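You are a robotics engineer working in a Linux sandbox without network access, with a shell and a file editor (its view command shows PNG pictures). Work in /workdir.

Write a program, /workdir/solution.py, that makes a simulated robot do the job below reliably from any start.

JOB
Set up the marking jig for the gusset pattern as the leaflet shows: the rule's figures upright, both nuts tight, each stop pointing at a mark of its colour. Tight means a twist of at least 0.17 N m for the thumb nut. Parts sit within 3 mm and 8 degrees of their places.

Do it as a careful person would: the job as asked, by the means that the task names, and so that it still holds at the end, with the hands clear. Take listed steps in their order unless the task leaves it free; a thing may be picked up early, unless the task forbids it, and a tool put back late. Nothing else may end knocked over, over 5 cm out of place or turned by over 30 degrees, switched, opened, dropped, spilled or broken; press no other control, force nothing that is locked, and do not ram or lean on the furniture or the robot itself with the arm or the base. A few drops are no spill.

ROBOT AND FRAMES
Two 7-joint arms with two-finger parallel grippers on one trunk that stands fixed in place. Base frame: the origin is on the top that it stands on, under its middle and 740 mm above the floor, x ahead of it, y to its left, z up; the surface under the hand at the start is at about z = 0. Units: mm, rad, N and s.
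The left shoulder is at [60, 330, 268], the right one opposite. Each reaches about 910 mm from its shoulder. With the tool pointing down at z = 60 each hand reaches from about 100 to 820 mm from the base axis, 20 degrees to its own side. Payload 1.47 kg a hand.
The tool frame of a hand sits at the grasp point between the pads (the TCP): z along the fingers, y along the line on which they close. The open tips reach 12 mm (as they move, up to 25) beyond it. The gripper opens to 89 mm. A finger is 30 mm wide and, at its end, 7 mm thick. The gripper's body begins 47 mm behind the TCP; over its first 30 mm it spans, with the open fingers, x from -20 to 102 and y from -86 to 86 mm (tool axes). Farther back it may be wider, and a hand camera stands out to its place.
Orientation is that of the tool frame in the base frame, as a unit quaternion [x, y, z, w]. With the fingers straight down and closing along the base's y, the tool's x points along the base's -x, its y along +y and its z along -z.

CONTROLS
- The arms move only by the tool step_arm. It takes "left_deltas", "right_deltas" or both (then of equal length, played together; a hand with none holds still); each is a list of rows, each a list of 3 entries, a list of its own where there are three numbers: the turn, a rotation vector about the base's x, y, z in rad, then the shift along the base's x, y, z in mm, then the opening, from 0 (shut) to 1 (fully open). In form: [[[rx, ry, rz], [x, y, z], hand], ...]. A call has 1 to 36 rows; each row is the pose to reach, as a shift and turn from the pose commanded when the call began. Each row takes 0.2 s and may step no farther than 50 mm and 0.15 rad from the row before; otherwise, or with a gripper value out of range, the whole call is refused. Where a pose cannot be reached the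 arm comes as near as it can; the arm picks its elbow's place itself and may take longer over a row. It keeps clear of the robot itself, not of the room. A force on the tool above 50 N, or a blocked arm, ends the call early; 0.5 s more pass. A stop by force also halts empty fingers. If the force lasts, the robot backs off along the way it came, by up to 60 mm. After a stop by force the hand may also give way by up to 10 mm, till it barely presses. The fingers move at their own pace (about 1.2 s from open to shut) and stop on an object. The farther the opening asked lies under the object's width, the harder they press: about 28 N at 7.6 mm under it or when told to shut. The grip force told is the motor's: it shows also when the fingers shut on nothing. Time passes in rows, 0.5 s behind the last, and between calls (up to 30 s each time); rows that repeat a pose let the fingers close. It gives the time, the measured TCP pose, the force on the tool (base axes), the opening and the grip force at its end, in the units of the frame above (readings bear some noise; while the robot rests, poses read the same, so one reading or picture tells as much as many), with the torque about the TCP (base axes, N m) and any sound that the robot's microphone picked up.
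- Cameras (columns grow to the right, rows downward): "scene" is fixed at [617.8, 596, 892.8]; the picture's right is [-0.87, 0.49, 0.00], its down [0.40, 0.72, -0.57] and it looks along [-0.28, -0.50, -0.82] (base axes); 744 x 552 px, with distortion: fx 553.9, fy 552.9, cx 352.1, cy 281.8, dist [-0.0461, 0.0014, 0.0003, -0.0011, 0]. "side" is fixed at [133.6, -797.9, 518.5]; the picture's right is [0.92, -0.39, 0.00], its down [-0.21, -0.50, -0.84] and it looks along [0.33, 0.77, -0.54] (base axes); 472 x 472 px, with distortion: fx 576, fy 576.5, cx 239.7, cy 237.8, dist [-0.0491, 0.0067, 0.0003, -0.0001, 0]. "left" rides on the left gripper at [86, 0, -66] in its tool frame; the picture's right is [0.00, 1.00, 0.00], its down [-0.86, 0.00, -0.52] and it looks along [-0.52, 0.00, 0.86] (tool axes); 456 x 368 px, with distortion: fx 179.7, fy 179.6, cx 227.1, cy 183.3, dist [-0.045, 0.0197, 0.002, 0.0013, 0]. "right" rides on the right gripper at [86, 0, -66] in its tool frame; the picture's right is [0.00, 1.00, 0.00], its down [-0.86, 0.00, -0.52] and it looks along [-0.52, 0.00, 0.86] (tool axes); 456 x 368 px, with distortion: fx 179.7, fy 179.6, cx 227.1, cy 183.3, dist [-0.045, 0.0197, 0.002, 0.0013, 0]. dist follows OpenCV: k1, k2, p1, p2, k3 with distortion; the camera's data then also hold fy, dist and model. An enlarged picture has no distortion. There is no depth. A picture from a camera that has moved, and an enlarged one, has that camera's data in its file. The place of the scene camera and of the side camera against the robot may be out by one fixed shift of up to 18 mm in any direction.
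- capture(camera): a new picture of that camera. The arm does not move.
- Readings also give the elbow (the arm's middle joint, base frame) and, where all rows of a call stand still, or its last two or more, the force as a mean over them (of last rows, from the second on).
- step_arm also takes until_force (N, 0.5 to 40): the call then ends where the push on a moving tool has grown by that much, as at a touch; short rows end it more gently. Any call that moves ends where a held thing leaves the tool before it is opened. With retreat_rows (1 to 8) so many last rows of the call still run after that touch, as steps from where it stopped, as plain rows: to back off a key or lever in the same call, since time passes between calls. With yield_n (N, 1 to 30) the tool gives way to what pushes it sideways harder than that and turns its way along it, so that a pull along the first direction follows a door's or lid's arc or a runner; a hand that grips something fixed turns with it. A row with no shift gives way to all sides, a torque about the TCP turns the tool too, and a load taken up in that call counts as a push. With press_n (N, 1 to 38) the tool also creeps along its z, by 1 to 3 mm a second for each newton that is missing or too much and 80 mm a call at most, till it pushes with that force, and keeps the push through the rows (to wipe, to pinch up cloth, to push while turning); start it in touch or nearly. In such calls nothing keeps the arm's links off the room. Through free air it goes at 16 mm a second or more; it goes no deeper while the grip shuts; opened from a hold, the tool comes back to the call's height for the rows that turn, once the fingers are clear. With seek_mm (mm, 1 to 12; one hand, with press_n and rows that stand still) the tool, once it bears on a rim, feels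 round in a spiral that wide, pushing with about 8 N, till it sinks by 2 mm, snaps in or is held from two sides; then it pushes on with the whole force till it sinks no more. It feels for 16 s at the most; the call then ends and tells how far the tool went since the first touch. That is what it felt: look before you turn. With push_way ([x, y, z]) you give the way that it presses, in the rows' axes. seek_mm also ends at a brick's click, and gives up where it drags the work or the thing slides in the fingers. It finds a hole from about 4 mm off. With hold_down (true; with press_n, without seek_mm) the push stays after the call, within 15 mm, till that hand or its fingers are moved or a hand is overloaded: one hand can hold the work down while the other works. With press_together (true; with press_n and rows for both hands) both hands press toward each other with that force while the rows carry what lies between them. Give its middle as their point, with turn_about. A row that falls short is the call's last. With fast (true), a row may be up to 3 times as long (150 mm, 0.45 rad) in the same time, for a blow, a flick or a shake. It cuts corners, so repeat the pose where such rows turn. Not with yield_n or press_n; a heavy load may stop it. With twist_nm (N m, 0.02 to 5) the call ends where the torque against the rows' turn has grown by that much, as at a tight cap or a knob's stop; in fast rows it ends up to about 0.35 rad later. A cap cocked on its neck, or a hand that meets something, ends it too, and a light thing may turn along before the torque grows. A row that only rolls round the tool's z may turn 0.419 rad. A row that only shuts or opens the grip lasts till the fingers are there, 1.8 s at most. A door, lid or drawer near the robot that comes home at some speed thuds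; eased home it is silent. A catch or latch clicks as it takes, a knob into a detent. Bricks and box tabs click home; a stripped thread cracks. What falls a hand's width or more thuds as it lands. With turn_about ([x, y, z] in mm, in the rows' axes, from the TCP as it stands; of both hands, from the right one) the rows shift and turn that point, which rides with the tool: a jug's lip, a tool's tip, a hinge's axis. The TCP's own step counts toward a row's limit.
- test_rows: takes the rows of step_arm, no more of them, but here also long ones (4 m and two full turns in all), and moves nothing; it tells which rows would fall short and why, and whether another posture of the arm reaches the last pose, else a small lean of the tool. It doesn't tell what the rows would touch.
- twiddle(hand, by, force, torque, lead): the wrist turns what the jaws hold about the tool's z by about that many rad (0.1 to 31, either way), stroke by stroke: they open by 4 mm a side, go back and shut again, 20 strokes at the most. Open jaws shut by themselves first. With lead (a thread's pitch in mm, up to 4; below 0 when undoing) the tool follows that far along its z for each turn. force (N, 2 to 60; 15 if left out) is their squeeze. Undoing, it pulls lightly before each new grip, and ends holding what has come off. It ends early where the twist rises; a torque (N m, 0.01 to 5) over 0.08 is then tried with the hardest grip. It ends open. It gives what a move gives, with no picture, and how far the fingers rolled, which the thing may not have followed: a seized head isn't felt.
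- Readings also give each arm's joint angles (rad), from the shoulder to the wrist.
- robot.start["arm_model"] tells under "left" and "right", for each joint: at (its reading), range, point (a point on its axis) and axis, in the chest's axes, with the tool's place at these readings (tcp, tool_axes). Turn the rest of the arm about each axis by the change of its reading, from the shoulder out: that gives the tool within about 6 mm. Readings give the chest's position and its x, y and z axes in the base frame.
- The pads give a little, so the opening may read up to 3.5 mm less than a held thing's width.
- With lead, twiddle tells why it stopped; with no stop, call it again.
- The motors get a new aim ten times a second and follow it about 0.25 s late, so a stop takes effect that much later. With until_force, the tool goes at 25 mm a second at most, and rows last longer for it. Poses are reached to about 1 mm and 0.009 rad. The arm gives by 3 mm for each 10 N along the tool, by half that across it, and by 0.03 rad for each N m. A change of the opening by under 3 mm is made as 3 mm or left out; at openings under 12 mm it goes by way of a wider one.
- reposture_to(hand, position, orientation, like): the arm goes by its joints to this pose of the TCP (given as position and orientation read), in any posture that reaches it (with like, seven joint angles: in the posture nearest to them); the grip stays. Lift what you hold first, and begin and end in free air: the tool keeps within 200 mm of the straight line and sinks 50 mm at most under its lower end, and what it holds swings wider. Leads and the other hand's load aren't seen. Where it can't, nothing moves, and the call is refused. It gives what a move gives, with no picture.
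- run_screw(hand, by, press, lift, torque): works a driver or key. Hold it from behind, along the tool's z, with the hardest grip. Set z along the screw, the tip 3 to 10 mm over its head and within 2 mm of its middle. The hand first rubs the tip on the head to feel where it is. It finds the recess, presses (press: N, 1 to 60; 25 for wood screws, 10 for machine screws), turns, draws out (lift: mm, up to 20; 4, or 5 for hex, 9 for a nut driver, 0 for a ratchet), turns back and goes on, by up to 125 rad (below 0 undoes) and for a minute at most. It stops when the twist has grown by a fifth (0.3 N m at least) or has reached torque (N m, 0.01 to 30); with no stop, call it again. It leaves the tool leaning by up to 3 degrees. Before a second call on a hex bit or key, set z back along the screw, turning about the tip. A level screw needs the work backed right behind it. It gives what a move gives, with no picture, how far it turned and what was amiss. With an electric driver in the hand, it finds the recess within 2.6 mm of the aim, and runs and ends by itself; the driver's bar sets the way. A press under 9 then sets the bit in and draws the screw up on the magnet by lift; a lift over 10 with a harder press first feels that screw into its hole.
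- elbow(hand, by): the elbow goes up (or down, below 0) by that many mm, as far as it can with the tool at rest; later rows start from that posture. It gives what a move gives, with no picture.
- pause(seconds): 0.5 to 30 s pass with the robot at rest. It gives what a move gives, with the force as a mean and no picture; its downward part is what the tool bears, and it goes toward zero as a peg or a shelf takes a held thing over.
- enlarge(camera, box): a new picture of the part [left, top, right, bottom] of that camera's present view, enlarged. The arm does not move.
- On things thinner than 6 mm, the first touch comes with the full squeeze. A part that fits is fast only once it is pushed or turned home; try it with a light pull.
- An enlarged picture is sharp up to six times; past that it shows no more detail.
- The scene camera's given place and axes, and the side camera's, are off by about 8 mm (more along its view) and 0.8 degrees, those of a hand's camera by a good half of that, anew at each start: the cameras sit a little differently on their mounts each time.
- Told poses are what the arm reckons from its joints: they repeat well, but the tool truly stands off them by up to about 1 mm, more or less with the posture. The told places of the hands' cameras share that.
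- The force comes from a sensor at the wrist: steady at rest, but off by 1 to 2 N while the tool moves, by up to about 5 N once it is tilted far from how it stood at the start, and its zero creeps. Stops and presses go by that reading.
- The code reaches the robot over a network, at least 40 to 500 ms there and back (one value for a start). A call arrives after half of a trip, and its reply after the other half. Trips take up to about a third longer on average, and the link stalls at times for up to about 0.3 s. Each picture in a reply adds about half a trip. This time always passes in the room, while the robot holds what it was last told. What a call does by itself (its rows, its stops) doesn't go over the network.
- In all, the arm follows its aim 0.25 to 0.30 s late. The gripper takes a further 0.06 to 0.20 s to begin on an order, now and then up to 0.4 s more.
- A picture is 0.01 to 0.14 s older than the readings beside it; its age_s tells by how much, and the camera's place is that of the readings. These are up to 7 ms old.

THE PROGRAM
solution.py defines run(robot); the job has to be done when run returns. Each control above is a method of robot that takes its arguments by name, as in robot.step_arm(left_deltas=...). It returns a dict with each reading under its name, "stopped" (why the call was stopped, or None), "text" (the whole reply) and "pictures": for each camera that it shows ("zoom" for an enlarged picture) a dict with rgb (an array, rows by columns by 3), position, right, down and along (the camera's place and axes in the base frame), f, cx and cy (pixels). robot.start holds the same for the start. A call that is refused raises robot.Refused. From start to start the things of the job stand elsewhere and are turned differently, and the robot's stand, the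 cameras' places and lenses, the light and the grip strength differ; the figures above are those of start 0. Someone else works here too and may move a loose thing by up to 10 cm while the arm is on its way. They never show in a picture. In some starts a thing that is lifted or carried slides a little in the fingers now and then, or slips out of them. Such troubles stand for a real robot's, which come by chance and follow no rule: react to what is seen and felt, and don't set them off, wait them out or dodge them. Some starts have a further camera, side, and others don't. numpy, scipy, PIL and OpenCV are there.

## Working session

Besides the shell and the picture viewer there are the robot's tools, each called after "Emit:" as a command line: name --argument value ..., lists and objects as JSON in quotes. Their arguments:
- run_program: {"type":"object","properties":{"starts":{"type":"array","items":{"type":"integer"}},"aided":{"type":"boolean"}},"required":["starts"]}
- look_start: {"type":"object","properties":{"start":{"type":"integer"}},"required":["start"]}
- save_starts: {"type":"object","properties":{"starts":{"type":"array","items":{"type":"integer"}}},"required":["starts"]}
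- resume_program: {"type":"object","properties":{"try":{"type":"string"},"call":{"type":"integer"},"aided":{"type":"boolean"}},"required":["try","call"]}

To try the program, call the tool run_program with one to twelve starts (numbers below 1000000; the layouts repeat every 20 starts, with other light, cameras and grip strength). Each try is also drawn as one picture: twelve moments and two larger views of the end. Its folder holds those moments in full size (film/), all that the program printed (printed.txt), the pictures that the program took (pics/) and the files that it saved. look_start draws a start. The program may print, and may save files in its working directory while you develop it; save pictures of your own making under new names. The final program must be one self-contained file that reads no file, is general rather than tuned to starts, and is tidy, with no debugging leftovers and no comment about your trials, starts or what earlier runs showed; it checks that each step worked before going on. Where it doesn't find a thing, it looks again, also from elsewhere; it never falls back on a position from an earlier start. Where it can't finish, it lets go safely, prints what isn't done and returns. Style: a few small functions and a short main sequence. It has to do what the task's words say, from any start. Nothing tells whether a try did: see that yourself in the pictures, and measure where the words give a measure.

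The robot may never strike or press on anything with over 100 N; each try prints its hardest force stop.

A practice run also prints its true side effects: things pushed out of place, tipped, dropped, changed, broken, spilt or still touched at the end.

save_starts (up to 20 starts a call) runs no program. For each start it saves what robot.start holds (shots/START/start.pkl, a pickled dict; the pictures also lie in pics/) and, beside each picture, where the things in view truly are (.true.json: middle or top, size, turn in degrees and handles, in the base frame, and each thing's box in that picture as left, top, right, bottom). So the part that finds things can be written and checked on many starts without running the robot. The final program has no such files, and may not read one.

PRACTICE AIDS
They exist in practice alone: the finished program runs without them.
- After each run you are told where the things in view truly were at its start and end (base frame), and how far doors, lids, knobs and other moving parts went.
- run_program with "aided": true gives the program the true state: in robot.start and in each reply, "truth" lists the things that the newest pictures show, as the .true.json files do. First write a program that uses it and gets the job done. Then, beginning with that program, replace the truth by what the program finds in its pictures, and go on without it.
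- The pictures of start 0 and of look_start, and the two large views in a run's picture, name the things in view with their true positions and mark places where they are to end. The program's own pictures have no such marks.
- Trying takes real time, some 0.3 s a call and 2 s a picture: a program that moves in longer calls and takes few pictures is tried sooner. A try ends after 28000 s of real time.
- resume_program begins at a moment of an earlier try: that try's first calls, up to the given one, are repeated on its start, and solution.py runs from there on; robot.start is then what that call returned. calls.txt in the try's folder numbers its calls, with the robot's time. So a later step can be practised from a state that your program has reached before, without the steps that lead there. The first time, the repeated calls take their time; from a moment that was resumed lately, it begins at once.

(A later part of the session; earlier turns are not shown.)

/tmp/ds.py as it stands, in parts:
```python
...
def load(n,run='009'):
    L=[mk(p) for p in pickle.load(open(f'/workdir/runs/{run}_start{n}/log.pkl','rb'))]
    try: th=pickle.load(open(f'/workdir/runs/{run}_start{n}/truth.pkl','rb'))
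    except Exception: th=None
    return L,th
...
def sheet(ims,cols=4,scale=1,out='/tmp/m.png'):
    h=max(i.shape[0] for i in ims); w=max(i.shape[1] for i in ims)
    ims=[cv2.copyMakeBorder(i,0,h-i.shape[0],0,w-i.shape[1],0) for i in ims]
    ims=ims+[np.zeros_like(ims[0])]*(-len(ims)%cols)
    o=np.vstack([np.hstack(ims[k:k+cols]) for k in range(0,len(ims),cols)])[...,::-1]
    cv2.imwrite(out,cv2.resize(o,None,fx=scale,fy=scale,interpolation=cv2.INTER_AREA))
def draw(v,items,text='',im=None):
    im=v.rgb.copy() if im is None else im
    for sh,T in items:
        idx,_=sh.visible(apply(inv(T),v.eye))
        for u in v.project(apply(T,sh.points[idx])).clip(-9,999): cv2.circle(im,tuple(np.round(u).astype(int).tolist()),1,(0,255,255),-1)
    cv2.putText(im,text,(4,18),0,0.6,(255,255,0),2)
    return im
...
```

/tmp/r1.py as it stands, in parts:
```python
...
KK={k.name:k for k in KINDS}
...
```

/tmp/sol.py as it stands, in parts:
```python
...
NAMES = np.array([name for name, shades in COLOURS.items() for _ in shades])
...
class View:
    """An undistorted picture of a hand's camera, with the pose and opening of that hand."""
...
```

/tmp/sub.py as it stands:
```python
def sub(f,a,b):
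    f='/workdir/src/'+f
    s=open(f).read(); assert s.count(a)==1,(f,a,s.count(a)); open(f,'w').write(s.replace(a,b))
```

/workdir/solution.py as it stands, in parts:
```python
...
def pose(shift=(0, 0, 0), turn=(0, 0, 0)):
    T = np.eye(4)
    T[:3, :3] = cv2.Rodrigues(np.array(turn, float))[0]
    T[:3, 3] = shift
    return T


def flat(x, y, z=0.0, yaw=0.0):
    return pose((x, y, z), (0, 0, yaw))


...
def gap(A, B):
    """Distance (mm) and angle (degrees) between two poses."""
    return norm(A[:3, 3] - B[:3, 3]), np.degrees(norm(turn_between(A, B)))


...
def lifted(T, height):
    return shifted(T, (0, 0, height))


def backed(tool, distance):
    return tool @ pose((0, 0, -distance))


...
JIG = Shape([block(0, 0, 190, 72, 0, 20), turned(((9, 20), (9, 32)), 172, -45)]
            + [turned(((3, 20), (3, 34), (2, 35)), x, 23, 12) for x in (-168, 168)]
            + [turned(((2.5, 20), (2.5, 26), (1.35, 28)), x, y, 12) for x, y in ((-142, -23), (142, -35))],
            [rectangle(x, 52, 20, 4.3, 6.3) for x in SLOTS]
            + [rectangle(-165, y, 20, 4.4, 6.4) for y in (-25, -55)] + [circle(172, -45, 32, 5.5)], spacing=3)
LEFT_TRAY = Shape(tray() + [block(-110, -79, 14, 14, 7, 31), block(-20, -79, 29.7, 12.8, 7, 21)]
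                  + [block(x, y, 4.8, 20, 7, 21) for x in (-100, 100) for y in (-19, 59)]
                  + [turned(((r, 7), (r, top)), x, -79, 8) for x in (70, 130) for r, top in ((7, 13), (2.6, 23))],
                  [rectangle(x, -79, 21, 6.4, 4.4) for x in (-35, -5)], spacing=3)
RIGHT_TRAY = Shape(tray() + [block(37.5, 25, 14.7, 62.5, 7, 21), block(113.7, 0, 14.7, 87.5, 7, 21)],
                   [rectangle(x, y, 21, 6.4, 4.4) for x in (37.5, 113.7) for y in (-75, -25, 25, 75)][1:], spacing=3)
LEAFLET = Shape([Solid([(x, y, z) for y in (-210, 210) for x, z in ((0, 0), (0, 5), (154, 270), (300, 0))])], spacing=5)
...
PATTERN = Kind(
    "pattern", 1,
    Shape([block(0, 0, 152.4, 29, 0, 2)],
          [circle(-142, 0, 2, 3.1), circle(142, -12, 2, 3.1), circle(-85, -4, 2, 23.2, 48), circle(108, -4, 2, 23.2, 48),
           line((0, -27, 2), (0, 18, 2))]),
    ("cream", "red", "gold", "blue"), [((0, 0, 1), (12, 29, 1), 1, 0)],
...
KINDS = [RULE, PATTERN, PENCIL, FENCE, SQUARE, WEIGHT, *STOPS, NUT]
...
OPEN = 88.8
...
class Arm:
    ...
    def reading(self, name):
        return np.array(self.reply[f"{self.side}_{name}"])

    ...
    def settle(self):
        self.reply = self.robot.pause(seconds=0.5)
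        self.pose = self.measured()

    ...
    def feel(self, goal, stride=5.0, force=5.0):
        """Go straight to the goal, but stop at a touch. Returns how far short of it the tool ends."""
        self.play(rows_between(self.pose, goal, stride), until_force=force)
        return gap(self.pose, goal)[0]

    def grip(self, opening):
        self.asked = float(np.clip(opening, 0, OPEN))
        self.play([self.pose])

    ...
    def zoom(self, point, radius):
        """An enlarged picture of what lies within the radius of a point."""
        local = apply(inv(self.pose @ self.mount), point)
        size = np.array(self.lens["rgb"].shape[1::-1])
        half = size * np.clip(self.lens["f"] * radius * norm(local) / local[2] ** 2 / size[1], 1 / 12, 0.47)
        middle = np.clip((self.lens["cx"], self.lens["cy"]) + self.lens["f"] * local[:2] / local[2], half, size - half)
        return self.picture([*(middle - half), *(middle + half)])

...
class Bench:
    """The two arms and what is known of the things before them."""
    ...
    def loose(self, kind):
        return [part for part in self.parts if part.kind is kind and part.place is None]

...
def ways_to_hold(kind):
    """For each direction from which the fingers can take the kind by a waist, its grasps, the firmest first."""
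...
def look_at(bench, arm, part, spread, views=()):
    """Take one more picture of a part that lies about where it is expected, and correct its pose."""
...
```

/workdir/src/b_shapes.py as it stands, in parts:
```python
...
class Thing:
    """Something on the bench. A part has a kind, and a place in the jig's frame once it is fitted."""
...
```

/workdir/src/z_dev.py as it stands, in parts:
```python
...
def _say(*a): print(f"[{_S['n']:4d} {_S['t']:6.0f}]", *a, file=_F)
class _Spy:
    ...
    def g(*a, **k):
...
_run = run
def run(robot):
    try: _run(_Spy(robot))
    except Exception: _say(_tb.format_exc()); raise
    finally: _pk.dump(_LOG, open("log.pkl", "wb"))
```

```bash
cd /workdir
cat > /tmp/g.sh <<'E'
#!/bin/bash
# g.sh RUN START FROM TO  -> condensed dev.txt between call numbers
awk -v a=$3 -v b=$4 '{n=substr($0,2,4)+0; if(n>=a&&n<=b)print}' /workdir/runs/$1_start$2/dev.txt | sed -E 's/stop step_arm (left|right) stopped in row ([0-9]+) \((left|right) hand\): the force on the tool changed by as much as was asked; the commanded pose now ?l?i? ?/touch r\2 /; s/ +/ /g; s/\[ /[/g; s/ttilt/tt/; s/\| no truth near//' | cut -c1-${5:-190}
E
chmod +x /tmp/g.sh; /tmp/g.sh 016 1 120 999 | grep -v "locate"
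```

```text
[125 192] searched; missing [] leaflet [568. 24. 0.] yaw-0.5 up0.0 trays ['[4.041e+02 3.853e+02 1.000e-01] yaw-4.6 up0.0', '[343.2 -317.2 0. ] yaw-17.7 up0.0']
[131 228] elbow left q[-0.3 -0.5 -0.5 2.3 -0.2 1.3 0.2] [-34.8 324. 550. ]
[133 228] LEG rule left from [402.3 366.8 21.3] yaw-4.6 up0.0 w30.0/41 gc-0.0 lean0>0 str 0.1 0.1 tight 0.3 0.1 SEAT [326.5 43.8 20. ] yaw23.4 up0.0 0.4s
[136 233] see rule m0.87 d[-0.6 0.1 -0.1] a0.1 [401.7 366.9 21.2] yaw-4.6 up0.0 | err [-0.3 -0.1 -0.3] tyaw -5.0 tt 0
[138 237] see rule m0.87 d[-0. -0. -0.] a0.0 [401.7 366.9 21.2] yaw-4.6 up0.0 | err [-0.3 -0.1 -0.3] tyaw -5.0 tt 0
[140 244] grip 28.0 -> 30.0 16.5N F[-0.2 -0.2 0.1] at [401.7 366.9 44.7] q[0.1 -0. -0.2 2.7 -0. 0.5 -0.2]
[143 248] stop step_arm left stopped in row 4 (left hand): the held thing left the tool; the commanded pose is now the measured one [400.7, 366.9, 171.9] [-0.3, -0.2, -0.3] 
[144 250] PLAY failed left [343.1 28.3] q[0.1 -0.37 -0.21 2.57 -0.09 0.94 -0.12]
[144 250] TROUBLE in go the left hand was stopped on its way
[145 251] grip 41.0 -> 40.8 0.1N F[-0.2 -0.2 -0.2] at [400.9 366.9 171.9] q[0.1 -0.4 -0.2 2.6 -0.1 0.9 -0.1]
[159 273] searched; missing [] leaflet [568. 24. 0.] yaw-0.5 up0.0 trays ['[4.041e+02 3.854e+02 2.000e-01] yaw-4.7 up0.0', '[343.2 -317.2 0. ] yaw-17.7 up0.0']
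[161 273] LEG rule left from [401.1 374.3 21.1] yaw-5.6 up0.0 w30.0/41 gc-0.0 lean0>0 str 0.0 0.0 tight 0.3 0.1 SEAT [326.5 43.8 20. ] yaw23.4 up0.0 0.1s
[164 282] see rule m0.87 d[-0.4 0.1 -0. ] a0.1 [400.7 374.4 21.1] yaw-5.6 up0.0 | err [-0.3 -0.6 -0.4] tyaw -6.0 tt 0
[166 286] see rule m0.86 d[-0. -0.1 0.2] a0.0 [400.6 374.4 21.2] yaw-5.6 up0.0 | err [-0.4 -0.6 -0.3] tyaw -6.0 tt 0
[168 293] grip 28.0 -> 30.0 17.0N F[-0.3 -0.2 0. ] at [400.6 374.4 44.7] q[0.2 -0. -0.3 2.7 -0. 0.5 -0.2]
[172 301] see rule m0.83 d[0.1 0.2 -0.4] a0.4 [325.8 43.9 59.2] yaw23.0 up0.3 | err [-0.2 -0.1 -0.3] tyaw 23.0 tt 0
[172 301] jig d[-0. 0. -0.] a0.03
[174 303] see rule m0.82 d[0. -0. -0.2] a0.1 [327.3 44. 40.5] yaw23.7 up0.1 | err [-0.6 0. -1. ] tyaw 24.0 tt 0
[174 303] jig d[0. 0.1 0.1] a0.03
[176 305] see rule m0.82 d[-0. 0. -0.1] a0.0 [326.2 43.7 41.2] yaw23.6 up0.2 | err [0.2 -0.3 -0.3] tyaw 24.0 tt 0
[176 305] jig d[0.1 -0.1 0. ] a0.02
[177 310] touch r16 [326.4, 43.6, 44.7] [-0.3, 0.2, 0.2] 
[178 311] feel short 2.0 at [326.4 43.6 44.7] F[0. 0.1 -0.1]
[179 312] grip 41.0 -> 41.5 0.1N F[-0.2 -0.1 -0.1] at [326.4 43.6 44.7] q[0.4 0.1 0.4 2.5 -0.1 0.5 1.3]
[182 316] see rule m0.85 d[0.1 -0.3 -0.1] a0.1 [326.7 43.5 19.9] yaw23.4 up0.0 | err [-0.3 -0.5 -0.6] tyaw 23.0 tt 0
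[182 316] PLACED rule off 0.6
[184 316] LEG nut left from [481.1 297.6 8.4] yaw149.1 up11.1 w24.0/35 gc0.1 lean11>0 str 0.0 0.0 tight 0.4 0.0 SEAT [172.5 -23. 29.2] yaw23.4 up0.1 0.8s
[187 322] see nut m0.92 d[0. -0.2 0.1] a0.2 [481.1 297.4 8.5] yaw149.0 up11.1 | err [0.5 -0.6 0.3] tyaw 41.0 tt 11
[189 326] see nut m0.93 d[0.2 -0.1 0.3] a0.6 [481.3 297.4 8.9] yaw148.5 up11.1 | err [0.6 -0.7 0.7] tyaw 41.0 tt 11
[191 332] grip 16.0 -> 24.0 21.9N F[-0.8 0.1 2.1] at [487.3 297.1 39.5] q[0.1 0.3 -0. 2.2 0. 0.8 -0.5]
[195 341] see nut m0.88 d[-0.7 -0.3 -0.5] a0.5 [171.1 -23.6 59.2] yaw23.3 up0.8 | err [-1. -0.6 0.2] tyaw -84.0 tt 4
[196 341] jig d[0.1 0.1 0.1] a0.05
[198 343] see nut m0.89 d[-0. -0. 0.] a0.4 [172.4 -22.7 41.4] yaw23.3 up0.1 | err [-0.6 -0.7 0.4] tyaw -84.0 tt 4
[199 343] jig d[-0.1 -0.1 0.1] a0.02
[200 347] touch r10 [173.7, -22.3, 61.6] [-0.6, -0.3, 0.5] 
[201 349] feel short 2.1 at [173.7 -22.3 61.6] F[-0.1 -0.1 0.2]
[202 350] grip 35.0 -> 34.5 0.0N F[0. -0.2 -0.2] at [173.7 -22.3 61.6] q[0.7 -0. 0.5 2.6 0. 0.6 -1.5]
[205 354] see nut m0.82 d[-0.3 -0.1 0.1] a0.1 [172.1 -23. 29.3] yaw23.3 up0.0 | err [-0.9 0. 0.3] tyaw -84.0 tt 0
[205 354] PLACED nut off 0.4
[206 354] STROKES left 2.62
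[209 361] see nut m0.82 d[0.2 0. 0. ] a0.0 [172.7 -22.8 29.2] yaw23.4 up0.0 | err [-0.3 0.2 0.2] tyaw -84.0 tt 0
[211 366] see nut m0.86 d[0.1 -0.1 0. ] a0.0 [172.7 -22.9 29.2] yaw23.4 up0.0 | err [-0.3 0.1 0.2] tyaw -84.0 tt 0
[215 381] stroke 2.6 False z49.9
[218 395] stroke 2.6 False z50.7
[221 410] stroke 2.6 False z51.9
[224 425] stroke 2.6 False z51.8
[227 440] stroke 2.6 False z51.6
[230 454] stroke 2.6 False z51.4
[233 469] stroke 2.6 False z52.0
[236 484] stroke 2.6 False z52.2
[239 498] stroke 2.6 False z52.5
[242 513] stroke 2.6 False z51.7
[245 528] stroke 2.6 False z51.7
[248 542] stroke 2.6 False z52.5
[251 557] stroke 2.6 False z51.0
[254 572] stroke 2.6 False z51.4
[256 595] stop twiddle left the twist at the wrist rose to the torque asked for [171.4, -18.2, 51.7] [-0.1, 0.1, 0.1] 
[257 596] stroke 2.6 True z51.7
[259 613] stop twiddle left the twist at the wrist rose to the torque asked for [171.5, -18.5, 51.0] [-0.2, 0.2, 0.2] 
[260 614] stroke 0.7 True z51.0
[261 615] grip 36.0 -> 36.0 0.1N F[-0.2 0.3 0.1] at [171.5 -18.5 51. ] q[0.7 0. 0.6 2.6 -0. 0.5 1.3]
[264 619] see nut m0.46 d[0. -0. 2.5] a0.0 [172.5 -22.9 25.8] yaw23.4 up0.1 | err [0.5 -4.9 2.7] tyaw -97.0 tt 0
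[264 619] TROUBLE in tighten the nut is not where it was expected
```

```bash
cd /workdir; /tmp/g.sh 016 11 120 300 | grep -v "locate.*stop\|jig d"
```

```text
[124 162] locate try square at [271. -235. 20.] m0.82 [259.2 -217.3 6.7] yaw-123.1 up0.0 4.3s | err [-0.9 0.8 -1. ] tyaw -123.0 tt 0
[124 162] locate weight at [248. -333. 20.] m0.84 [247.7 -333.9 6.5] yaw1.0 up0.0 1.1s | err [-0.3 0.1 -0.4] tyaw 68.0 tt 0
[124 162] locate weight at [344. -354. 20.] m0.88 [345.2 -354.6 6.2] yaw77.6 up0.0 0.9s | err [-0.8 0.4 -0.7] tyaw -153.0 tt 0
[124 162] searched; missing [] leaflet [520. 70. 0.] yaw0.5 up0.0 trays ['[338.8 443.8 0. ] yaw-13.4 up0.0', '[3.431e+02 -2.776e+02 1.000e-01] yaw-5.0 up0.0']
[130 195] elbow left q[-0.3 -0.5 -0.5 2.3 -0.2 1.3 0.2] [-35. 324. 550.1]
[132 195] LEG rule left from [334.2 425.5 21. ] yaw-13.1 up0.0 w30.0/41 gc-0.0 lean0>0 str 0.6 0.6 tight 0.3 0.1 SEAT [252.2 106.6 20. ] yaw41.2 up0.0 0.4s
[135 200] see rule m0.85 d[-0.6 0.5 -0.1] a0.0 [333.7 426. 20.9] yaw-13.1 up0.0 | err [-0.3 1. -0.6] tyaw -13.0 tt 0
[137 204] see rule m0.83 d[-0. 0.1 -0.1] a0.0 [333.7 426. 20.8] yaw-13.1 up0.0 | err [-0.3 1. -0.7] tyaw -13.0 tt 0
[139 210] grip 28.0 -> 30.0 16.1N F[-0.2 -0.8 0.9] at [333.6 426. 44.3] q[0.1 -0.2 -0.5 2.9 -0.2 0.5 -0.4]
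[140 213] stop step_arm left stopped in row 9 (left hand): the held thing left the tool; the commanded pose is now the measured one [334.0, 425.7, 89.4] [-0.3, -0.4, -0.1] 
[141 214] feel short 0.5 at [334. 425.7 89.4] F[-0.2 -0.2 0. ]
[141 214] TROUBLE in take the rule did not come up
[142 215] grip 41.0 -> 41.5 0.0N F[-0.1 -0.2 -0.1] at [334. 425.7 89.4] q[0. -0.4 -0.4 2.8 -0.3 0.7 -0.4]
[156 234] locate rule at [334. 426. 26.] m0.86 [334.6 427.8 20.9] yaw-12.8 up0.0 1.3s | err [0.6 0.8 -0.6] tyaw -13.0 tt 0
[156 234] searched; missing [] leaflet [520. 70. 0.] yaw0.5 up0.0 trays ['[3.386e+02 4.440e+02 1.000e-01] yaw-13.2 up0.0', '[3.431e+02 -2.776e+02 1.000e-01] yaw-5.0 up0.0']
[158 234] LEG rule left from [334.6 427.8 20.9] yaw-12.8 up0.0 w30.0/41 gc-0.0 lean0>0 str 0.5 0.5 tight 0.3 0.1 SEAT [252.2 106.6 20. ] yaw41.2 up0.0 0.1s
[161 243] see rule m0.85 d[-0.5 0.2 -0.2] a0.1 [334.1 428. 20.7] yaw-12.8 up0.0 | err [0.1 1. -0.8] tyaw -13.0 tt 0
[163 248] see rule m0.83 d[0. 0. 0.1] a0.0 [334.1 428.1 20.8] yaw-12.8 up0.0 | err [0.1 1.1 -0.7] tyaw -13.0 tt 0
[165 254] grip 28.0 -> 30.0 16.2N F[-0.1 -0.5 0.2] at [334.1 428.1 44.3] q[0.1 -0.2 -0.5 2.9 -0.2 0.5 -0.4]
[169 261] see rule m0.88 d[0.1 -0. -0.7] a0.2 [252.2 105.8 59.3] yaw41.0 up0.7 | err [0.2 -0.2 -1.2] tyaw 41.0 tt 0
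[171 262] see rule m0.88 d[-0. -0.1 -0.1] a0.1 [251.8 106.9 40.6] yaw41.5 up0.1 | err [-0.2 -0.1 -0.9] tyaw 42.0 tt 1
[173 264] see rule m0.89 d[-0. 0. -0.1] a0.0 [251.9 107.1 41.4] yaw41.0 up0.1 | err [-0.1 0.1 -1.1] tyaw 41.0 tt 1
[175 265] see rule m0.88 d[-0. 0. 0.] a0.0 [252.5 107.1 40.7] yaw41.0 up0.1 | err [0.5 0.1 -0.8] tyaw 41.0 tt 1
[177 270] touch r15 [251.6, 106.2, 45.1] [-0.8, 0.1, 1.0] 
[178 271] feel short 2.4 at [251.8 106.2 45.1] F[-0.2 0.1 0.5]
[179 272] grip 41.0 -> 41.5 0.0N F[-0.1 -0.3 0.2] at [251.8 106.2 45.1] q[0.2 -0.2 0.8 2.9 0.4 0.5 1.3]
[182 276] see rule m0.85 d[-0.4 -0.4 -0.2] a0.1 [251.8 106.6 19.7] yaw41.3 up0.0 | err [-0.2 0.6 -0.8] tyaw 41.0 tt 0
[182 276] PLACED rule off 0.7
[184 276] LEG nut left from [388.8 351.3 12.9] yaw106.2 up0.0 w24.0/35 gc-0.0 lean0>0 str 0.2 0.0 tight 0.3 0.0 SEAT [125.9 -3.7 29.1] yaw11.2 up0.1 0.7s
[187 282] see nut m0.93 d[-0.2 -0.3 0.2] a0.0 [388.6 351. 13.1] yaw106.3 up0.0 | err [-0.4 0. 0.1] tyaw -103.0 tt 0
[189 286] see nut m0.94 d[0.1 -0. -0.1] a0.2 [388.8 351. 13.1] yaw106.4 up0.1 | err [-0.3 -0. 0. ] tyaw -103.0 tt 0
[191 292] grip 16.0 -> 23.5 27.6N F[-0.3 -0.4 0.5] at [388.7 351. 41.4] q[0.3 -0.1 -0.4 2.8 -0.1 0.4 -1.3]
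[195 299] see nut m0.88 d[0.3 0.2 0.6] a0.1 [125.6 -3.8 60.1] yaw11.5 up0.5 | err [-0.4 0.3 0.1] tyaw 162.0 tt 0
[198 301] see nut m0.31 d[1.3 0.4 -1. ] a0.2 [127. -3.5 40.5] yaw11.1 up0.1 | err [1. 0.5 -0.6] tyaw 162.0 tt 0
[198 301] see nut m0.35 d[9.4 1.8 -1. ] a2.1 [135.1 -2.1 40.4] yaw11.1 up2.2 | err [8.8 1.8 -0.6] tyaw 162.0 tt 0
[198 301] TROUBLE in deliver the nut has slipped
[201 310] touch r17 [389.0, 350.9, 40.5] [-0.4, -0.4, 0.7] 
[202 311] feel short 40.5 at [389. 351. 40.5] F[-0.3 -0.4 0.6]
[203 312] grip 35.0 -> 34.8 0.1N F[-0.3 -0.1 0.5] at [389. 351. 40.5] q[0.3 -0.1 -0.4 2.8 -0. 0.4 -1.3]
[217 330] locate nut at [389. 351. 20.] m0.92 [389. 351.6 12.9] yaw105.7 up0.0 0.6s | err [0. 0.6 -0.2] tyaw -104.0 tt 0
[217 330] searched; missing [] leaflet [520. 70. 0.] yaw0.5 up0.0 trays ['[3.384e+02 4.436e+02 1.000e-01] yaw-13.2 up0.0', '[3.431e+02 -2.776e+02 1.000e-01] yaw-5.0 up0.0']
[219 330] LEG nut left from [389. 351.6 12.9] yaw105.7 up0.0 w24.0/35 gc-0.0 lean0>0 str 0.2 0.0 tight 0.3 0.0 SEAT [125.6 -3.9 29.1] yaw11.2 up0.1 0.5s
[222 339] see nut m0.93 d[-0.2 -0. 0.3] a0.1 [388.8 351.5 13.2] yaw105.7 up0.0 | err [-0.2 0.5 0.2] tyaw -104.0 tt 0
[224 343] see nut m0.94 d[0.1 -0.1 -0.1] a0.1 [388.9 351.5 13.1] yaw105.7 up0.2 | err [-0.1 0.5 0.1] tyaw -104.0 tt 0
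[226 349] grip 16.0 -> 23.5 27.2N F[-0.2 -0.3 0.4] at [388.8 351.5 41.4] q[0.3 -0.1 -0.4 2.8 -0.1 0.4 -1.3]
[230 356] see nut m0.88 d[-0.2 0.1 0.1] a0.1 [125.5 -3.8 60.2] yaw11.1 up0.2 | err [-0.5 0.2 0.1] tyaw 162.0 tt 0
[233 358] see nut m0.33 d[1.3 0.4 -1. ] a0.2 [127.2 -3.6 40.3] yaw11.1 up0.1 | err [1.2 0.4 -0.7] tyaw 162.0 tt 0
[233 358] see nut m0.36 d[1. 0.3 -0.9] a5.5 [126.9 -3.7 40.4] yaw11.1 up5.3 | err [1.5 0.5 -0.7] tyaw 162.0 tt 0
[233 358] TROUBLE in deliver the nut has slipped
[236 366] touch r17 [388.9, 351.7, 40.8] [-0.4, -0.2, 0.9] 
[237 367] feel short 40.8 at [389. 351.7 40.8] F[-0.5 -0.3 0.7]
[238 369] grip 35.0 -> 34.8 0.1N F[-0.3 -0.3 0.5] at [389. 351.7 40.8] q[0.3 -0.1 -0.4 2.8 -0. 0.4 -1.3]
[252 387] locate nut at [389. 351. 20.] m0.93 [389.2 351.8 12.7] yaw105.5 up0.0 0.6s | err [0.2 0.8 -0.3] tyaw -104.0 tt 0
[252 387] searched; missing [] leaflet [520. 70. 0.] yaw0.5 up0.0 trays ['[3.385e+02 4.439e+02 1.000e-01] yaw-13.1 up0.0', '[3.431e+02 -2.776e+02 1.000e-01] yaw-5.0 up0.0']
[254 387] LEG nut left from [389.2 351.8 12.7] yaw150.5 up0.0 w24.0/35 gc-0.0 lean0>0 str 0.2 0.0 tight 0.3 0.0 SEAT [125.5 -3.9 29.1] yaw11.2 up0.1 0.4s
[257 395] see nut m0.94 d[0.1 0.1 0.3] a0.1 [389.3 352. 13. ] yaw150.6 up0.0 | err [0.3 1. -0. ] tyaw -104.0 tt 0
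[259 399] see nut m0.94 d[-0. -0.2 0.1] a0.1 [389.3 351.8 13.2] yaw150.6 up0.1 | err [0.3 0.8 0.1] tyaw -104.0 tt 0
[261 405] grip 16.0 -> 23.5 27.4N F[-0.4 -0.3 0.4] at [389.2 351.8 41.5] q[0.1 -0.1 -0.2 2.8 -0. 0.4 -0.6]
[262 407] stop step_arm left stopped in row 6 (left hand): the held thing left the tool; the commanded pose is now the measured one [389.3, 351.7, 70.1] [-0.4, 0.0, 0.4] 
[263 408] feel short 16.7 at [389.1 351.8 69.8] F[-0.4 0. 0.2]
[263 408] TROUBLE in take the nut did not come up
[264 409] grip 35.0 -> 34.8 0.2N F[-0.6 0. 0.2] at [389.1 351.8 69.8] q[0.1 -0.2 -0.2 2.7 -0.1 0.6 -0.5]
[278 428] locate nut at [389. 352. 32.] m0.92 [389.3 351.3 12.7] yaw75.4 up0.0 0.6s | err [0.3 0.3 -0.3] tyaw -107.0 tt 0
[278 428] searched; missing [] leaflet [520. 70. 0.] yaw0.5 up0.0 trays ['[3.385e+02 4.437e+02 1.000e-01] yaw-13.1 up0.0', '[3.431e+02 -2.776e+02 1.000e-01] yaw-5.0 up0.0']
[280 428] LEG nut left from [389.3 351.3 12.7] yaw-104.6 up0.0 w24.0/35 gc-0.0 lean0>0 str 0.2 0.0 tight 0.3 0.0 SEAT [125.5 -3.9 29.1] yaw11.2 up0.1 0.4s
[283 434] see nut m0.93 d[-0.1 0.2 0.3] a0.1 [389.2 351.5 13.1] yaw-104.6 up0.0 | err [0.2 0.5 0. ] tyaw -107.0 tt 0
[285 438] see nut m0.94 d[0.1 0.1 0. ] a0.1 [389.4 351.6 13.1] yaw-104.7 up0.1 | err [0.3 0.6 0.1] tyaw -107.0 tt 0
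[287 444] grip 16.0 -> 24.0 27.6N F[-0.5 -0.1 0.6] at [389.3 351.6 41.4] q[-0.2 -0.1 0.2 2.8 0. 0.4 1.2]
[291 454] see nut m0.90 d[-0.1 0.2 0.1] a0.3 [125.3 -4.1 59.9] yaw10.8 up0.3 | err [0.3 -0.2 -0.2] tyaw 8.0 tt 0
[294 456] see nut m0.41 d[0.1 0.1 -0. ] a2.2 [126.2 -3.5 41.4] yaw11.3 up1.8 | err [0.4 0.6 0.3] tyaw 9.0 tt 0
[294 456] see nut m0.46 d[1.2 0.3 -1.1] a6.1 [127.3 -3.3 40.3] yaw11.3 up5.8 | err [2. 0.9 -0.8] tyaw 9.0 tt 0
[294 456] TROUBLE in deliver the nut has slipped
[297 468] touch r17 [389.2, 350.5, 40.9] [-0.6, 0.2, 0.9] 
[298 470] feel short 40.9 at [389.2 350.5 40.9] F[-0.5 0.1 0.6]
[299 471] grip 35.0 -> 34.8 0.0N F[-0.3 0.1 0.4] at [389.2 350.5 40.9] q[-0.2 -0.1 0.1 2.8 -0. 0.4 1.3]
```

```bash
cd /workdir; export OMP_NUM_THREADS=1; cat > /tmp/v.py <<'E'
# v.py RUN:START:CALL ...  -> draws the last view of the refit/locate logged at that call (raw + overlay + colour classes)
exec(open('/tmp/r1.py').read().rsplit("if __name__",1)[0])
from PIL import Image
_L={}
def log(run,n):
    if (run,n) not in _L: _L[run,n]=pickle.load(open(f'/workdir/runs/{run}_start{n}/log.pkl','rb'))
    return _L[run,n]
def view(run,n,m):
    rgb=np.array(Image.open(f'/workdir/runs/{run}_start{n}/pics/{m["id"]:03d}_zoom.png').convert('RGB'))
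    v=View(dict(rgb=rgb,f=m['f'],cx=m['centre'][0],cy=m['centre'][1]),m['tool'],m['mount'],m['opening'],m['grey']); v.id=m['id']; return v
def others(os_): return [Thing(KK[k].shape,T,KK[k]) if k in KK else Thing(globals()[k],T) for k,T in os_]
PAL=dict(table=(70,90,130),pale=(200,200,200),cream=(255,245,190),wood=(170,130,90),dark=(30,30,30),brown=(100,50,20),red=(255,0,0),gold=(255,200,0),blue=(0,0,255),green=(0,200,0))
def classes(v): return np.array([PAL[n] for n in NAMES],'u1')[v.shades]
def entry(run,n,c,k=0): return [e for e in log(run,n) if e[0] in('refit','locate') and e[1]==c][k]
if __name__=='__main__':
    ims=[]
    for a in sys.argv[1:]:
        run,n,c,*k=a.split(':'); e=entry(run,int(n),int(c),int(k[0]) if k else 0)
        for m in e[4][-(int(k[1]) if len(k)>1 else 1):]:
            v=view(run,int(n),m); ims+=[draw(v,[(KK[e[2]].shape,e[-1][1])],f'{n}:{c} {e[-1][0]:.2f}'),classes(v)]
    sheet(ims,4,0.8)
E
python /tmp/v.py 016:11:195 016:11:198 016:1:264 016:1:205; ls runs/016_start1/pics | tail -3; grep -n "twiddle" runs/016_start1/calls.txt | head -3
```

```text
242_zoom.png
303_zoom.json
303_zoom.png
214:214 379.4 s twiddle
217:217 394.1 s twiddle
220:220 408.9 s twiddleTraceback (most recent call last):
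  File "/tmp/v.py", line 20, in <module>
    v=view(run,int(n),m); ims+=[draw(v,[(KK[e[2]].shape,e[-1][1])],f'{n}:{c} {e[-1][0]:.2f}'),classes(v)]
  File "/tmp/v.py", line 9, in view
    rgb=np.array(Image.open(f'/workdir/runs/{run}_start{n}/pics/{m["id"]:03d}_zoom.png').convert('RGB'))
                 ~~~~~~~~~~^^^^^^^^^^^^^^^^^^^^^^^^^^^^^^^^^^^^^^^^^^^^^^^^^^^^^^^^^^^^^
    fp = builtins.open(filename, "rb")
FileNotFoundError: [Errno 2] No such file or directory: '/workdir/runs/016_start11/pics/198_zoom.png'
```

View /tmp/m.png

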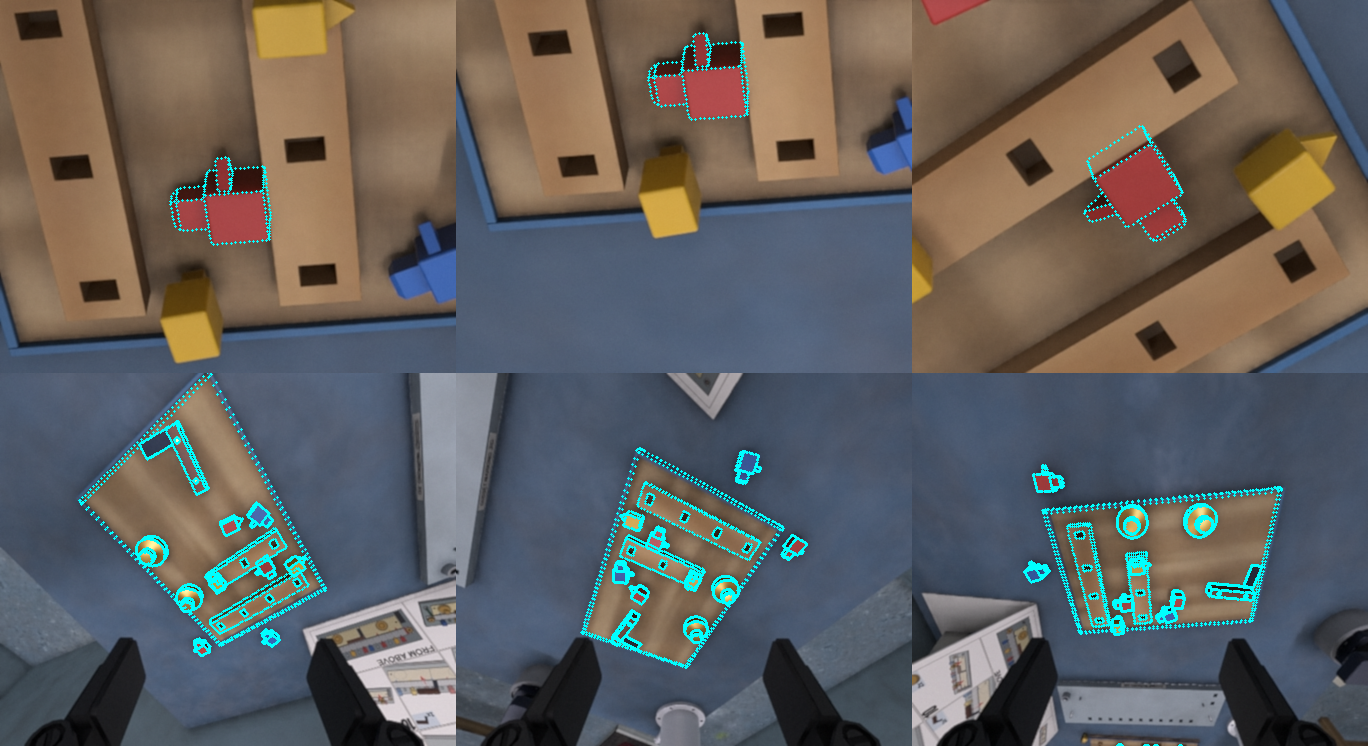

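```bash
cd /workdir; ls runs/016_start11/pics/*.png | wc -l; grep -c enlarge runs/016_start11/calls.txt; ls runs/016_start11/pics/*.png | xargs -n1 basename | sed 's/_zoom.png//' | tr '\n' ' '; echo; grep enlarge runs/016_start11/calls.txt | cut -d' ' -f1 | tr '\n' ' '; du -sh runs/016_start11; df -h /workdir /tmp | tail -2
```

```text
214
210
000_left.png 000_right.png 000_scene.png 000_side.png 008 010 011 012 023 024 026 027 031 034 038 041 053 057 060 064 068 069 070 071 072 073 074 078 079 080 081 082 083 084 088 089 090 091 092 093 094 105 106 107 108 109 110 111 112 113 114 115 119 120 121 122 123 124 125 126 127 128 129 132 133 134 135 137 138 139 140 141 142 143 156 158 170 171 174 175 179 180 185 188 195 197 199 201 209 214 216 223 224 226 237 238 241 242 246 247 252 254 261 262 264 275 276 279 280 283 285 290 292 303 304 307 308 311 312 318 320 327 328 330 341 342 345 346 349 350 355 357 364 365 367 378 379 382 383 386 387 392 394 402 403 405 417 418 421 422 425 426 431 434 440 441 443 454 455 458 459 462 463 468 470 477 478 480 490 491 494 495 498 499 505 507 513 514 516 527 528 531 532 535 536 541 543 550 551 553 563 564 567 568 572 573 578 580 586 587 589 600 601 604 605 608 609 614 616 622 623 625 626 632 
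7 8 9 10 19 20 21 22 25 28 31 34 43 46 49 52 55 56 57 58 59 60 61 64 65 66 67 68 69 70 73 74 75 76 77 78 79 88 89 90 91 92 93 94 95 96 97 98 101 102 103 104 105 106 107 108 109 110 111 114 115 116 117 118 119 120 121 122 123 124 135 137 147 148 151 152 155 156 161 163 169 171 173 175 182 187 189 195 196 198 208 209 212 213 216 217 222 224 230 231 233 243 244 247 248 251 252 257 259 269 270 273 274 277 278 283 285 291 292 294 304 305 308 309 312 313 318 320 326 327 329 339 340 343 344 347 348 353 355 362 363 365 376 377 380 381 384 385 390 392 398 399 401 411 412 415 416 419 420 425 427 433 434 436 446 447 450 451 454 455 460 462 468 469 471 481 482 485 486 489 490 495 497 503 504 506 516 517 520 521 524 525 530 532 538 539 541 551 552 555 556 559 560 565 567 573 574 576 577 583 53M	runs/016_start11
/dev/vda        252G  3.2G   79G   4% /
/dev/vda        252G  3.2G   79G   4% /
```

```bash
cd /workdir; export OMP_NUM_THREADS=1; python - <<'E'
s=open('/tmp/v.py').read()
s=s.replace('''def view(run,n,m):
    rgb=np.array(Image.open(f'/workdir/runs/{run}_start{n}/pics/{m["id"]:03d}_zoom.png').convert('RGB'))''','''import glob
@functools.cache
def files(run,n):
    d=f'/workdir/runs/{run}_start{n}'
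    ids=[int(l.split()[0]) for l in open(d+'/calls.txt') if 'enlarge' in l]
    return dict(zip(ids,sorted(glob.glob(d+'/pics/*_zoom.png'),key=lambda f:int(os.path.basename(f).split('_')[0]))))
def view(run,n,m):
    rgb=np.array(Image.open(files(run,n)[m["id"]]).convert('RGB'))''')
open('/tmp/v.py','w').write(s)
E
python /tmp/v.py 016:11:195 016:11:198 016:1:264 016:1:205
```

```text
(no output)
```

View /tmp/m.png

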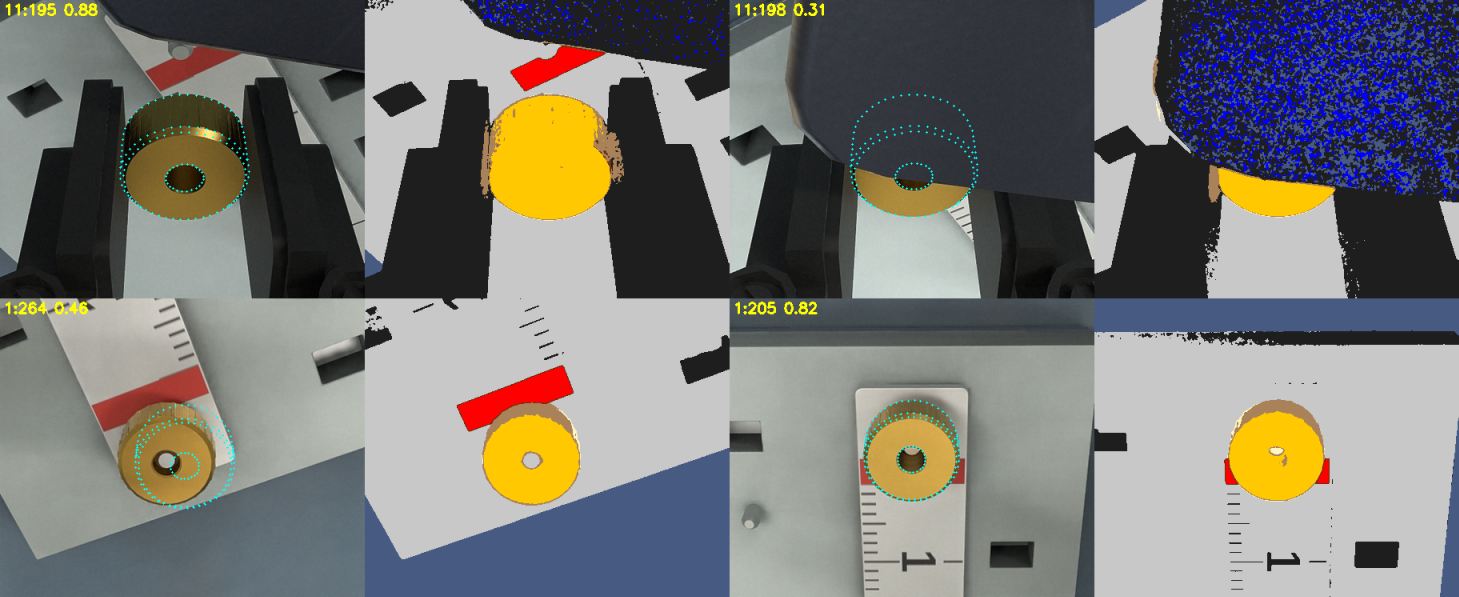

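```bash
cd /workdir; for n in 2 4 5 7 8 10 14 16 18; do echo "== $n"; grep "TROUBLE\|disturbed\|REFUSED" runs/016_start$n/dev.txt | uniq -f2 | cut -c1-120; done; echo; /tmp/g.sh 016 5 0 2000 | grep -B6 -A1 "missed the pattern" | grep -v "searched\|^--" | head -30
```

```text
== 2
[ 600   1212] TROUBLE in deliver the yellow stop has slipped
[ 878   1589] disturbed []
== 4
[ 777   1731] TROUBLE in move the pencil is not where it was expected
[ 825   1789] disturbed []
== 5
[ 369    984] TROUBLE in take the fingers missed the pattern
[ 394   1032] TROUBLE in take the fingers missed the pattern
[ 419   1080] TROUBLE in take the fingers missed the pattern
[ 443   1125] TROUBLE in take the fingers missed the pattern
[ 468   1172] TROUBLE in take the fingers missed the pattern
[ 921   2004] TROUBLE in move the pencil is not where it was expected
[ 969   2067] disturbed []
== 7
[ 774   1635] TROUBLE in move the pencil is not where it was expected
[ 828   1699] disturbed ['weight']
[ 899   1785] disturbed []
== 8
[ 892   1661] disturbed ['pencil']
[1030   1835] TROUBLE in plan_move no grasp reaches the pencil
[1030   1835] TROUBLE in put_in_place the pencil could not be fitted
== 10
[ 143    249] TROUBLE in go the left hand was stopped on its way
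[ 879   1857] disturbed []
== 14
[ 490   1207] TROUBLE in deliver the red stop does not go in
[ 913   1910] disturbed []
== 16
[ 248    526] TROUBLE in take the nut is not where it was expected
[ 377    885] TROUBLE in take the fingers missed the pattern
[ 402    922] TROUBLE in take the fingers missed the pattern
[ 427    958] TROUBLE in take the fingers missed the pattern
[ 631   1278] TROUBLE in deliver the red stop does not go in
[ 917   1663] disturbed []
== 18
[ 363    844] TROUBLE in take the fingers missed the pattern
[ 777   1388] disturbed ['pencil']
[ 825   1432] disturbed ['pencil']
[ 873   1477] disturbed ['pencil']
[ 885   1496] TROUBLE in recheck parts keep leaving their places

[361 966] LEG pattern left from [370.7 435.5 22.8] yaw-2.5 up0.0 w58.0/69 gc-0.0 lean0>0 str 0.3 0.1 tight 0.0 0.3 SEAT [375.8 20.1 19.7] yaw-90.1 up0.1 0.4s
[364 972] see pattern m0.90 d[-0.8 -0.1 -0.8] a0.1 [369.9 435.3 22. ] yaw-2.5 up0.1 | err [-2.1 0.3 1. ] tyaw -2.0 tt 0
[366 976] see pattern m0.90 d[-0. -0.2 -0.5] a0.1 [369.9 435.1 21.5] yaw-2.5 up0.1 | err [-2.2 0.1 0.5] tyaw -2.0 tt 0
[368 983] stop step_arm left stopped in row 1 (left hand): the held thing left the tool; the commanded pose is now the measured one [368.8, 434.6, 41.6] [0.5, 0.3, 0.0] 
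[369 984] PLAY failed left [1.1 0.3] q[0.06 -0.08 -0.4 2.76 -0.07 0.45 -0.32]
[369 984] grip 56.5 -> 56.4 0.5N F[1. 0.3 0.2] at [368.9 434.5 41.8] q[0.1 -0.1 -0.4 2.8 -0.1 0.4 -0.3]
[369 984] TROUBLE in take the fingers missed the pattern
[370 986] grip 69.0 -> 69.6 0.0N F[0.9 0.8 -0.6] at [368.9 434.5 41.8] q[0.1 -0.1 -0.4 2.8 -0.1 0.4 -0.3]
[386 1008] LEG pattern left from [369.1 421.9 21.8] yaw-5.4 up0.0 w58.0/69 gc-0.0 lean0>0 str 0.2 0.0 tight 0.0 0.3 SEAT [375.8 20.1 19.7] yaw-90.1 up0.1 0.1s
[389 1019] see pattern m0.90 d[0.3 0.1 -0.5] a0.1 [369.4 422. 21.3] yaw-5.5 up0.1 | err [-1.7 -0. 0.3] tyaw -6.0 tt 0
[391 1024] see pattern m0.89 d[0. -0.1 0.1] a0.0 [369.4 421.9 21.4] yaw-5.5 up0.1 | err [-1.6 -0.1 0.4] tyaw -6.0 tt 0
[393 1030] stop step_arm left stopped in row 1 (left hand): the held thing left the tool; the commanded pose is now the measured one [369.2, 422.3, 41.8] [0.6, 0.8, -0.8] 
[394 1032] PLAY failed left [0.6 0.5] q[0.16 -0.09 -0.47 2.78 -0.08 0.44 -0.33]
[394 1032] grip 56.5 -> 57.3 0.0N F[0.5 0.7 -0.6] at [369.1 422.3 41.9] q[0.2 -0.1 -0.5 2.8 -0.1 0.4 -0.3]
[394 1032] TROUBLE in take the fingers missed the pattern
[395 1033] grip 69.0 -> 69.2 0.1N F[0.7 0.6 -0.8] at [369.1 422.3 41.9] q[0.2 -0.1 -0.5 2.8 -0.1 0.4 -0.3]
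[411 1056] LEG pattern left from [369. 417. 21.7] yaw-5.4 up0.0 w58.0/69 gc-0.0 lean0>0 str 0.2 0.0 tight 0.0 0.3 SEAT [375.8 20.1 19.7] yaw-90.1 up0.1 0.1s
[414 1066] see pattern m0.90 d[-0.1 0.1 0. ] a0.1 [369. 417.2 21.7] yaw-5.5 up0.1 | err [-2. 0.2 0.7] tyaw -5.0 tt 0
[416 1071] see pattern m0.89 d[0.1 -0.1 -0.1] a0.0 [369.1 417.1 21.6] yaw-5.5 up0.1 | err [-1.9 0.1 0.6] tyaw -5.0 tt 0
[418 1078] stop step_arm left stopped in row 1 (left hand): the held thing left the tool; the commanded pose is now the measured one [370.0, 417.2, 43.7] [0.7, 0.8, -0.7] 
[419 1080] PLAY failed left [2.3 0.3] q[0.23 -0.1 -0.53 2.78 -0.11 0.45 -0.3 ]
[419 1080] grip 56.5 -> 56.8 0.1N F[0.6 0.8 -0.4] at [370. 417.2 43.7] q[0.2 -0.1 -0.5 2.8 -0.1 0.5 -0.3]
[419 1080] TROUBLE in take the fingers missed the pattern
[420 1081] grip 69.0 -> 68.7 0.0N F[0.3 0.5 -0.7] at [370. 417.2 43.7] q[0.2 -0.1 -0.5 2.8 -0.1 0.5 -0.3]
[434 1104] locate pattern at [369. 417. 23.] m0.85 [370. 416.9 22.5] yaw-6.0 up0.0 1.9s | err [-1. -0.1 1.5] tyaw -6.0 tt 0
[436 1104] LEG pattern left from [370. 416.9 22.5] yaw-6.0 up0.0 w58.0/69 gc-0.0 lean0>0 str 0.2 0.0 tight 0.0 0.3 SEAT [375.8 20.1 19.7] yaw-90.1 up0.1 0.1s
[439 1114] see pattern m0.89 d[-0.9 0.4 -0.8] a0.1 [369. 417.4 21.8] yaw-6.0 up0.1 | err [-2. 0.4 0.8] tyaw -6.0 tt 0
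[441 1119] see pattern m0.88 d[-0. -0.1 -0.2] a0.0 [369. 417.3 21.6] yaw-6.0 up0.1 | err [-2. 0.3 0.6] tyaw -6.0 tt 0
[443 1125] grip 56.5 -> 56.8 0.1N F[0.7 0.4 -0.9] at [369. 417.3 41.6] q[0.3 -0.1 -0.6 2.8 -0.1 0.4 -0.3]
[443 1125] TROUBLE in take the fingers missed the pattern
```

```bash
cd /workdir; cat > /tmp/head.py <<'E'
# experiment harness: resume with the bench restored from a run's log
import os, pickle
exec("".join(open('/workdir/src/'+f).read() for f in sorted(os.listdir('/workdir/src')) if f.endswith('.py')))
_full_run=run
KK={k.name:k for k in KINDS}
def restore(robot,run_,n,call):
    import json
    LOG=pickle.load(open(f'/workdir/runs/{run_}_start{n}/log.pkl','rb'))
    s0=[e for e in LOG if e[0]=='start']
    s0=s0[0][1] if s0 else pickle.load(open(f'/workdir/shots/{n%20}/start.pkl','rb'))
    spy=_Spy(robot); now=dict(robot.start); spy.start=s0; _S['n']=call
    b=Bench(spy); st=[e for e in LOG if e[0]=='state' and e[1]<=call][-1]; s=st[2]; b.top=st[3]
    b.jig=Thing(JIG,s[2][1]); b.leaflet=Thing(LEAFLET,s[3][1]); b.trays=[Thing(LEFT_TRAY,s[4][1]),Thing(RIGHT_TRAY,s[5][1])]
    b.parts=[Thing(KK[k].shape,T,KK[k],pl) for k,T,pl in s[6:]]
    vs=[m for e in LOG if e[0]=='locate' for m in e[4]]
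    for arm in b.arms:
        m=max(vs,key=lambda m:m['tool'][1,3]*arm.outward); arm.mount,arm.grey=m['mount'],m['grey']
        arm.settle(); arm.asked=min(arm.opening,OPEN); arm.parked=abs(arm.pose[1,3])>590 and arm.pose[2,3]>270
    return b
def true(name): return [(t['centre'],t['yaw'],t.get('tilt')) for t in _S['truth'] if name in t['name']]
def run(robot):
    try: experiment(robot)
    except Exception: _say(_tb.format_exc()); raise
    finally: _pk.dump(_LOG, open("log.pkl", "wb"))
E
python - <<'E'
import sys; sys.path.insert(0,'/tmp')
from sub import sub
sub('z_dev.py','''    try: _run(_Spy(robot))''','''    _LOG.append(("start", {k: v for k, v in robot.start.items() if k not in ("truth",)}))
    try: _run(_Spy(robot))''')
E
cat > /tmp/x.py <<'E'
def experiment(robot):
    b=restore(robot,'016',5,366); arm=b.arms[0]; part=b.loose(PATTERN)[0]
    part.pose=flat(369.9,435.1,21.5,np.radians(-2.5)); T0=arm.pose
    for k,(deeper,ask) in enumerate(((0,56.5),(0,56.5),(1.5,56.5),(1.5,56.5),(3,56.5),(3,56.5),(1.5,54),(3,54))):
        look_at(b,arm,part,(6,6,0.3,0.3,0.2,2)); part.pose[2,3]=21
        G=min((part.pose@w[0].pose for w in ways_to_hold(PATTERN)),key=lambda T:gap(T,T0)[1])
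        arm.feel(lifted(G,0.5-deeper),2.5,4); arm.grip(ask); arm.settle()
        arm.zoom(part.centre,50); print(deeper,ask,arm.pose[2,3].round(1),arm.opening,arm.reading('gripper_force'),true('pattern'))
        arm.feel(lifted(arm.pose,6)); arm.zoom(part.centre,50); print('  up',arm.opening,arm.reading('gripper_force'),true('pattern'))
        arm.feel(lifted(arm.pose,-6)); arm.grip(69); arm.feel(backed(G,35))
E
cat /tmp/head.py /tmp/x.py > solution.py; ls shots
```

```text
0
1
10
11
12
13
14
15
16
17
18
19
2
3
4
5
6
7
8
9
```

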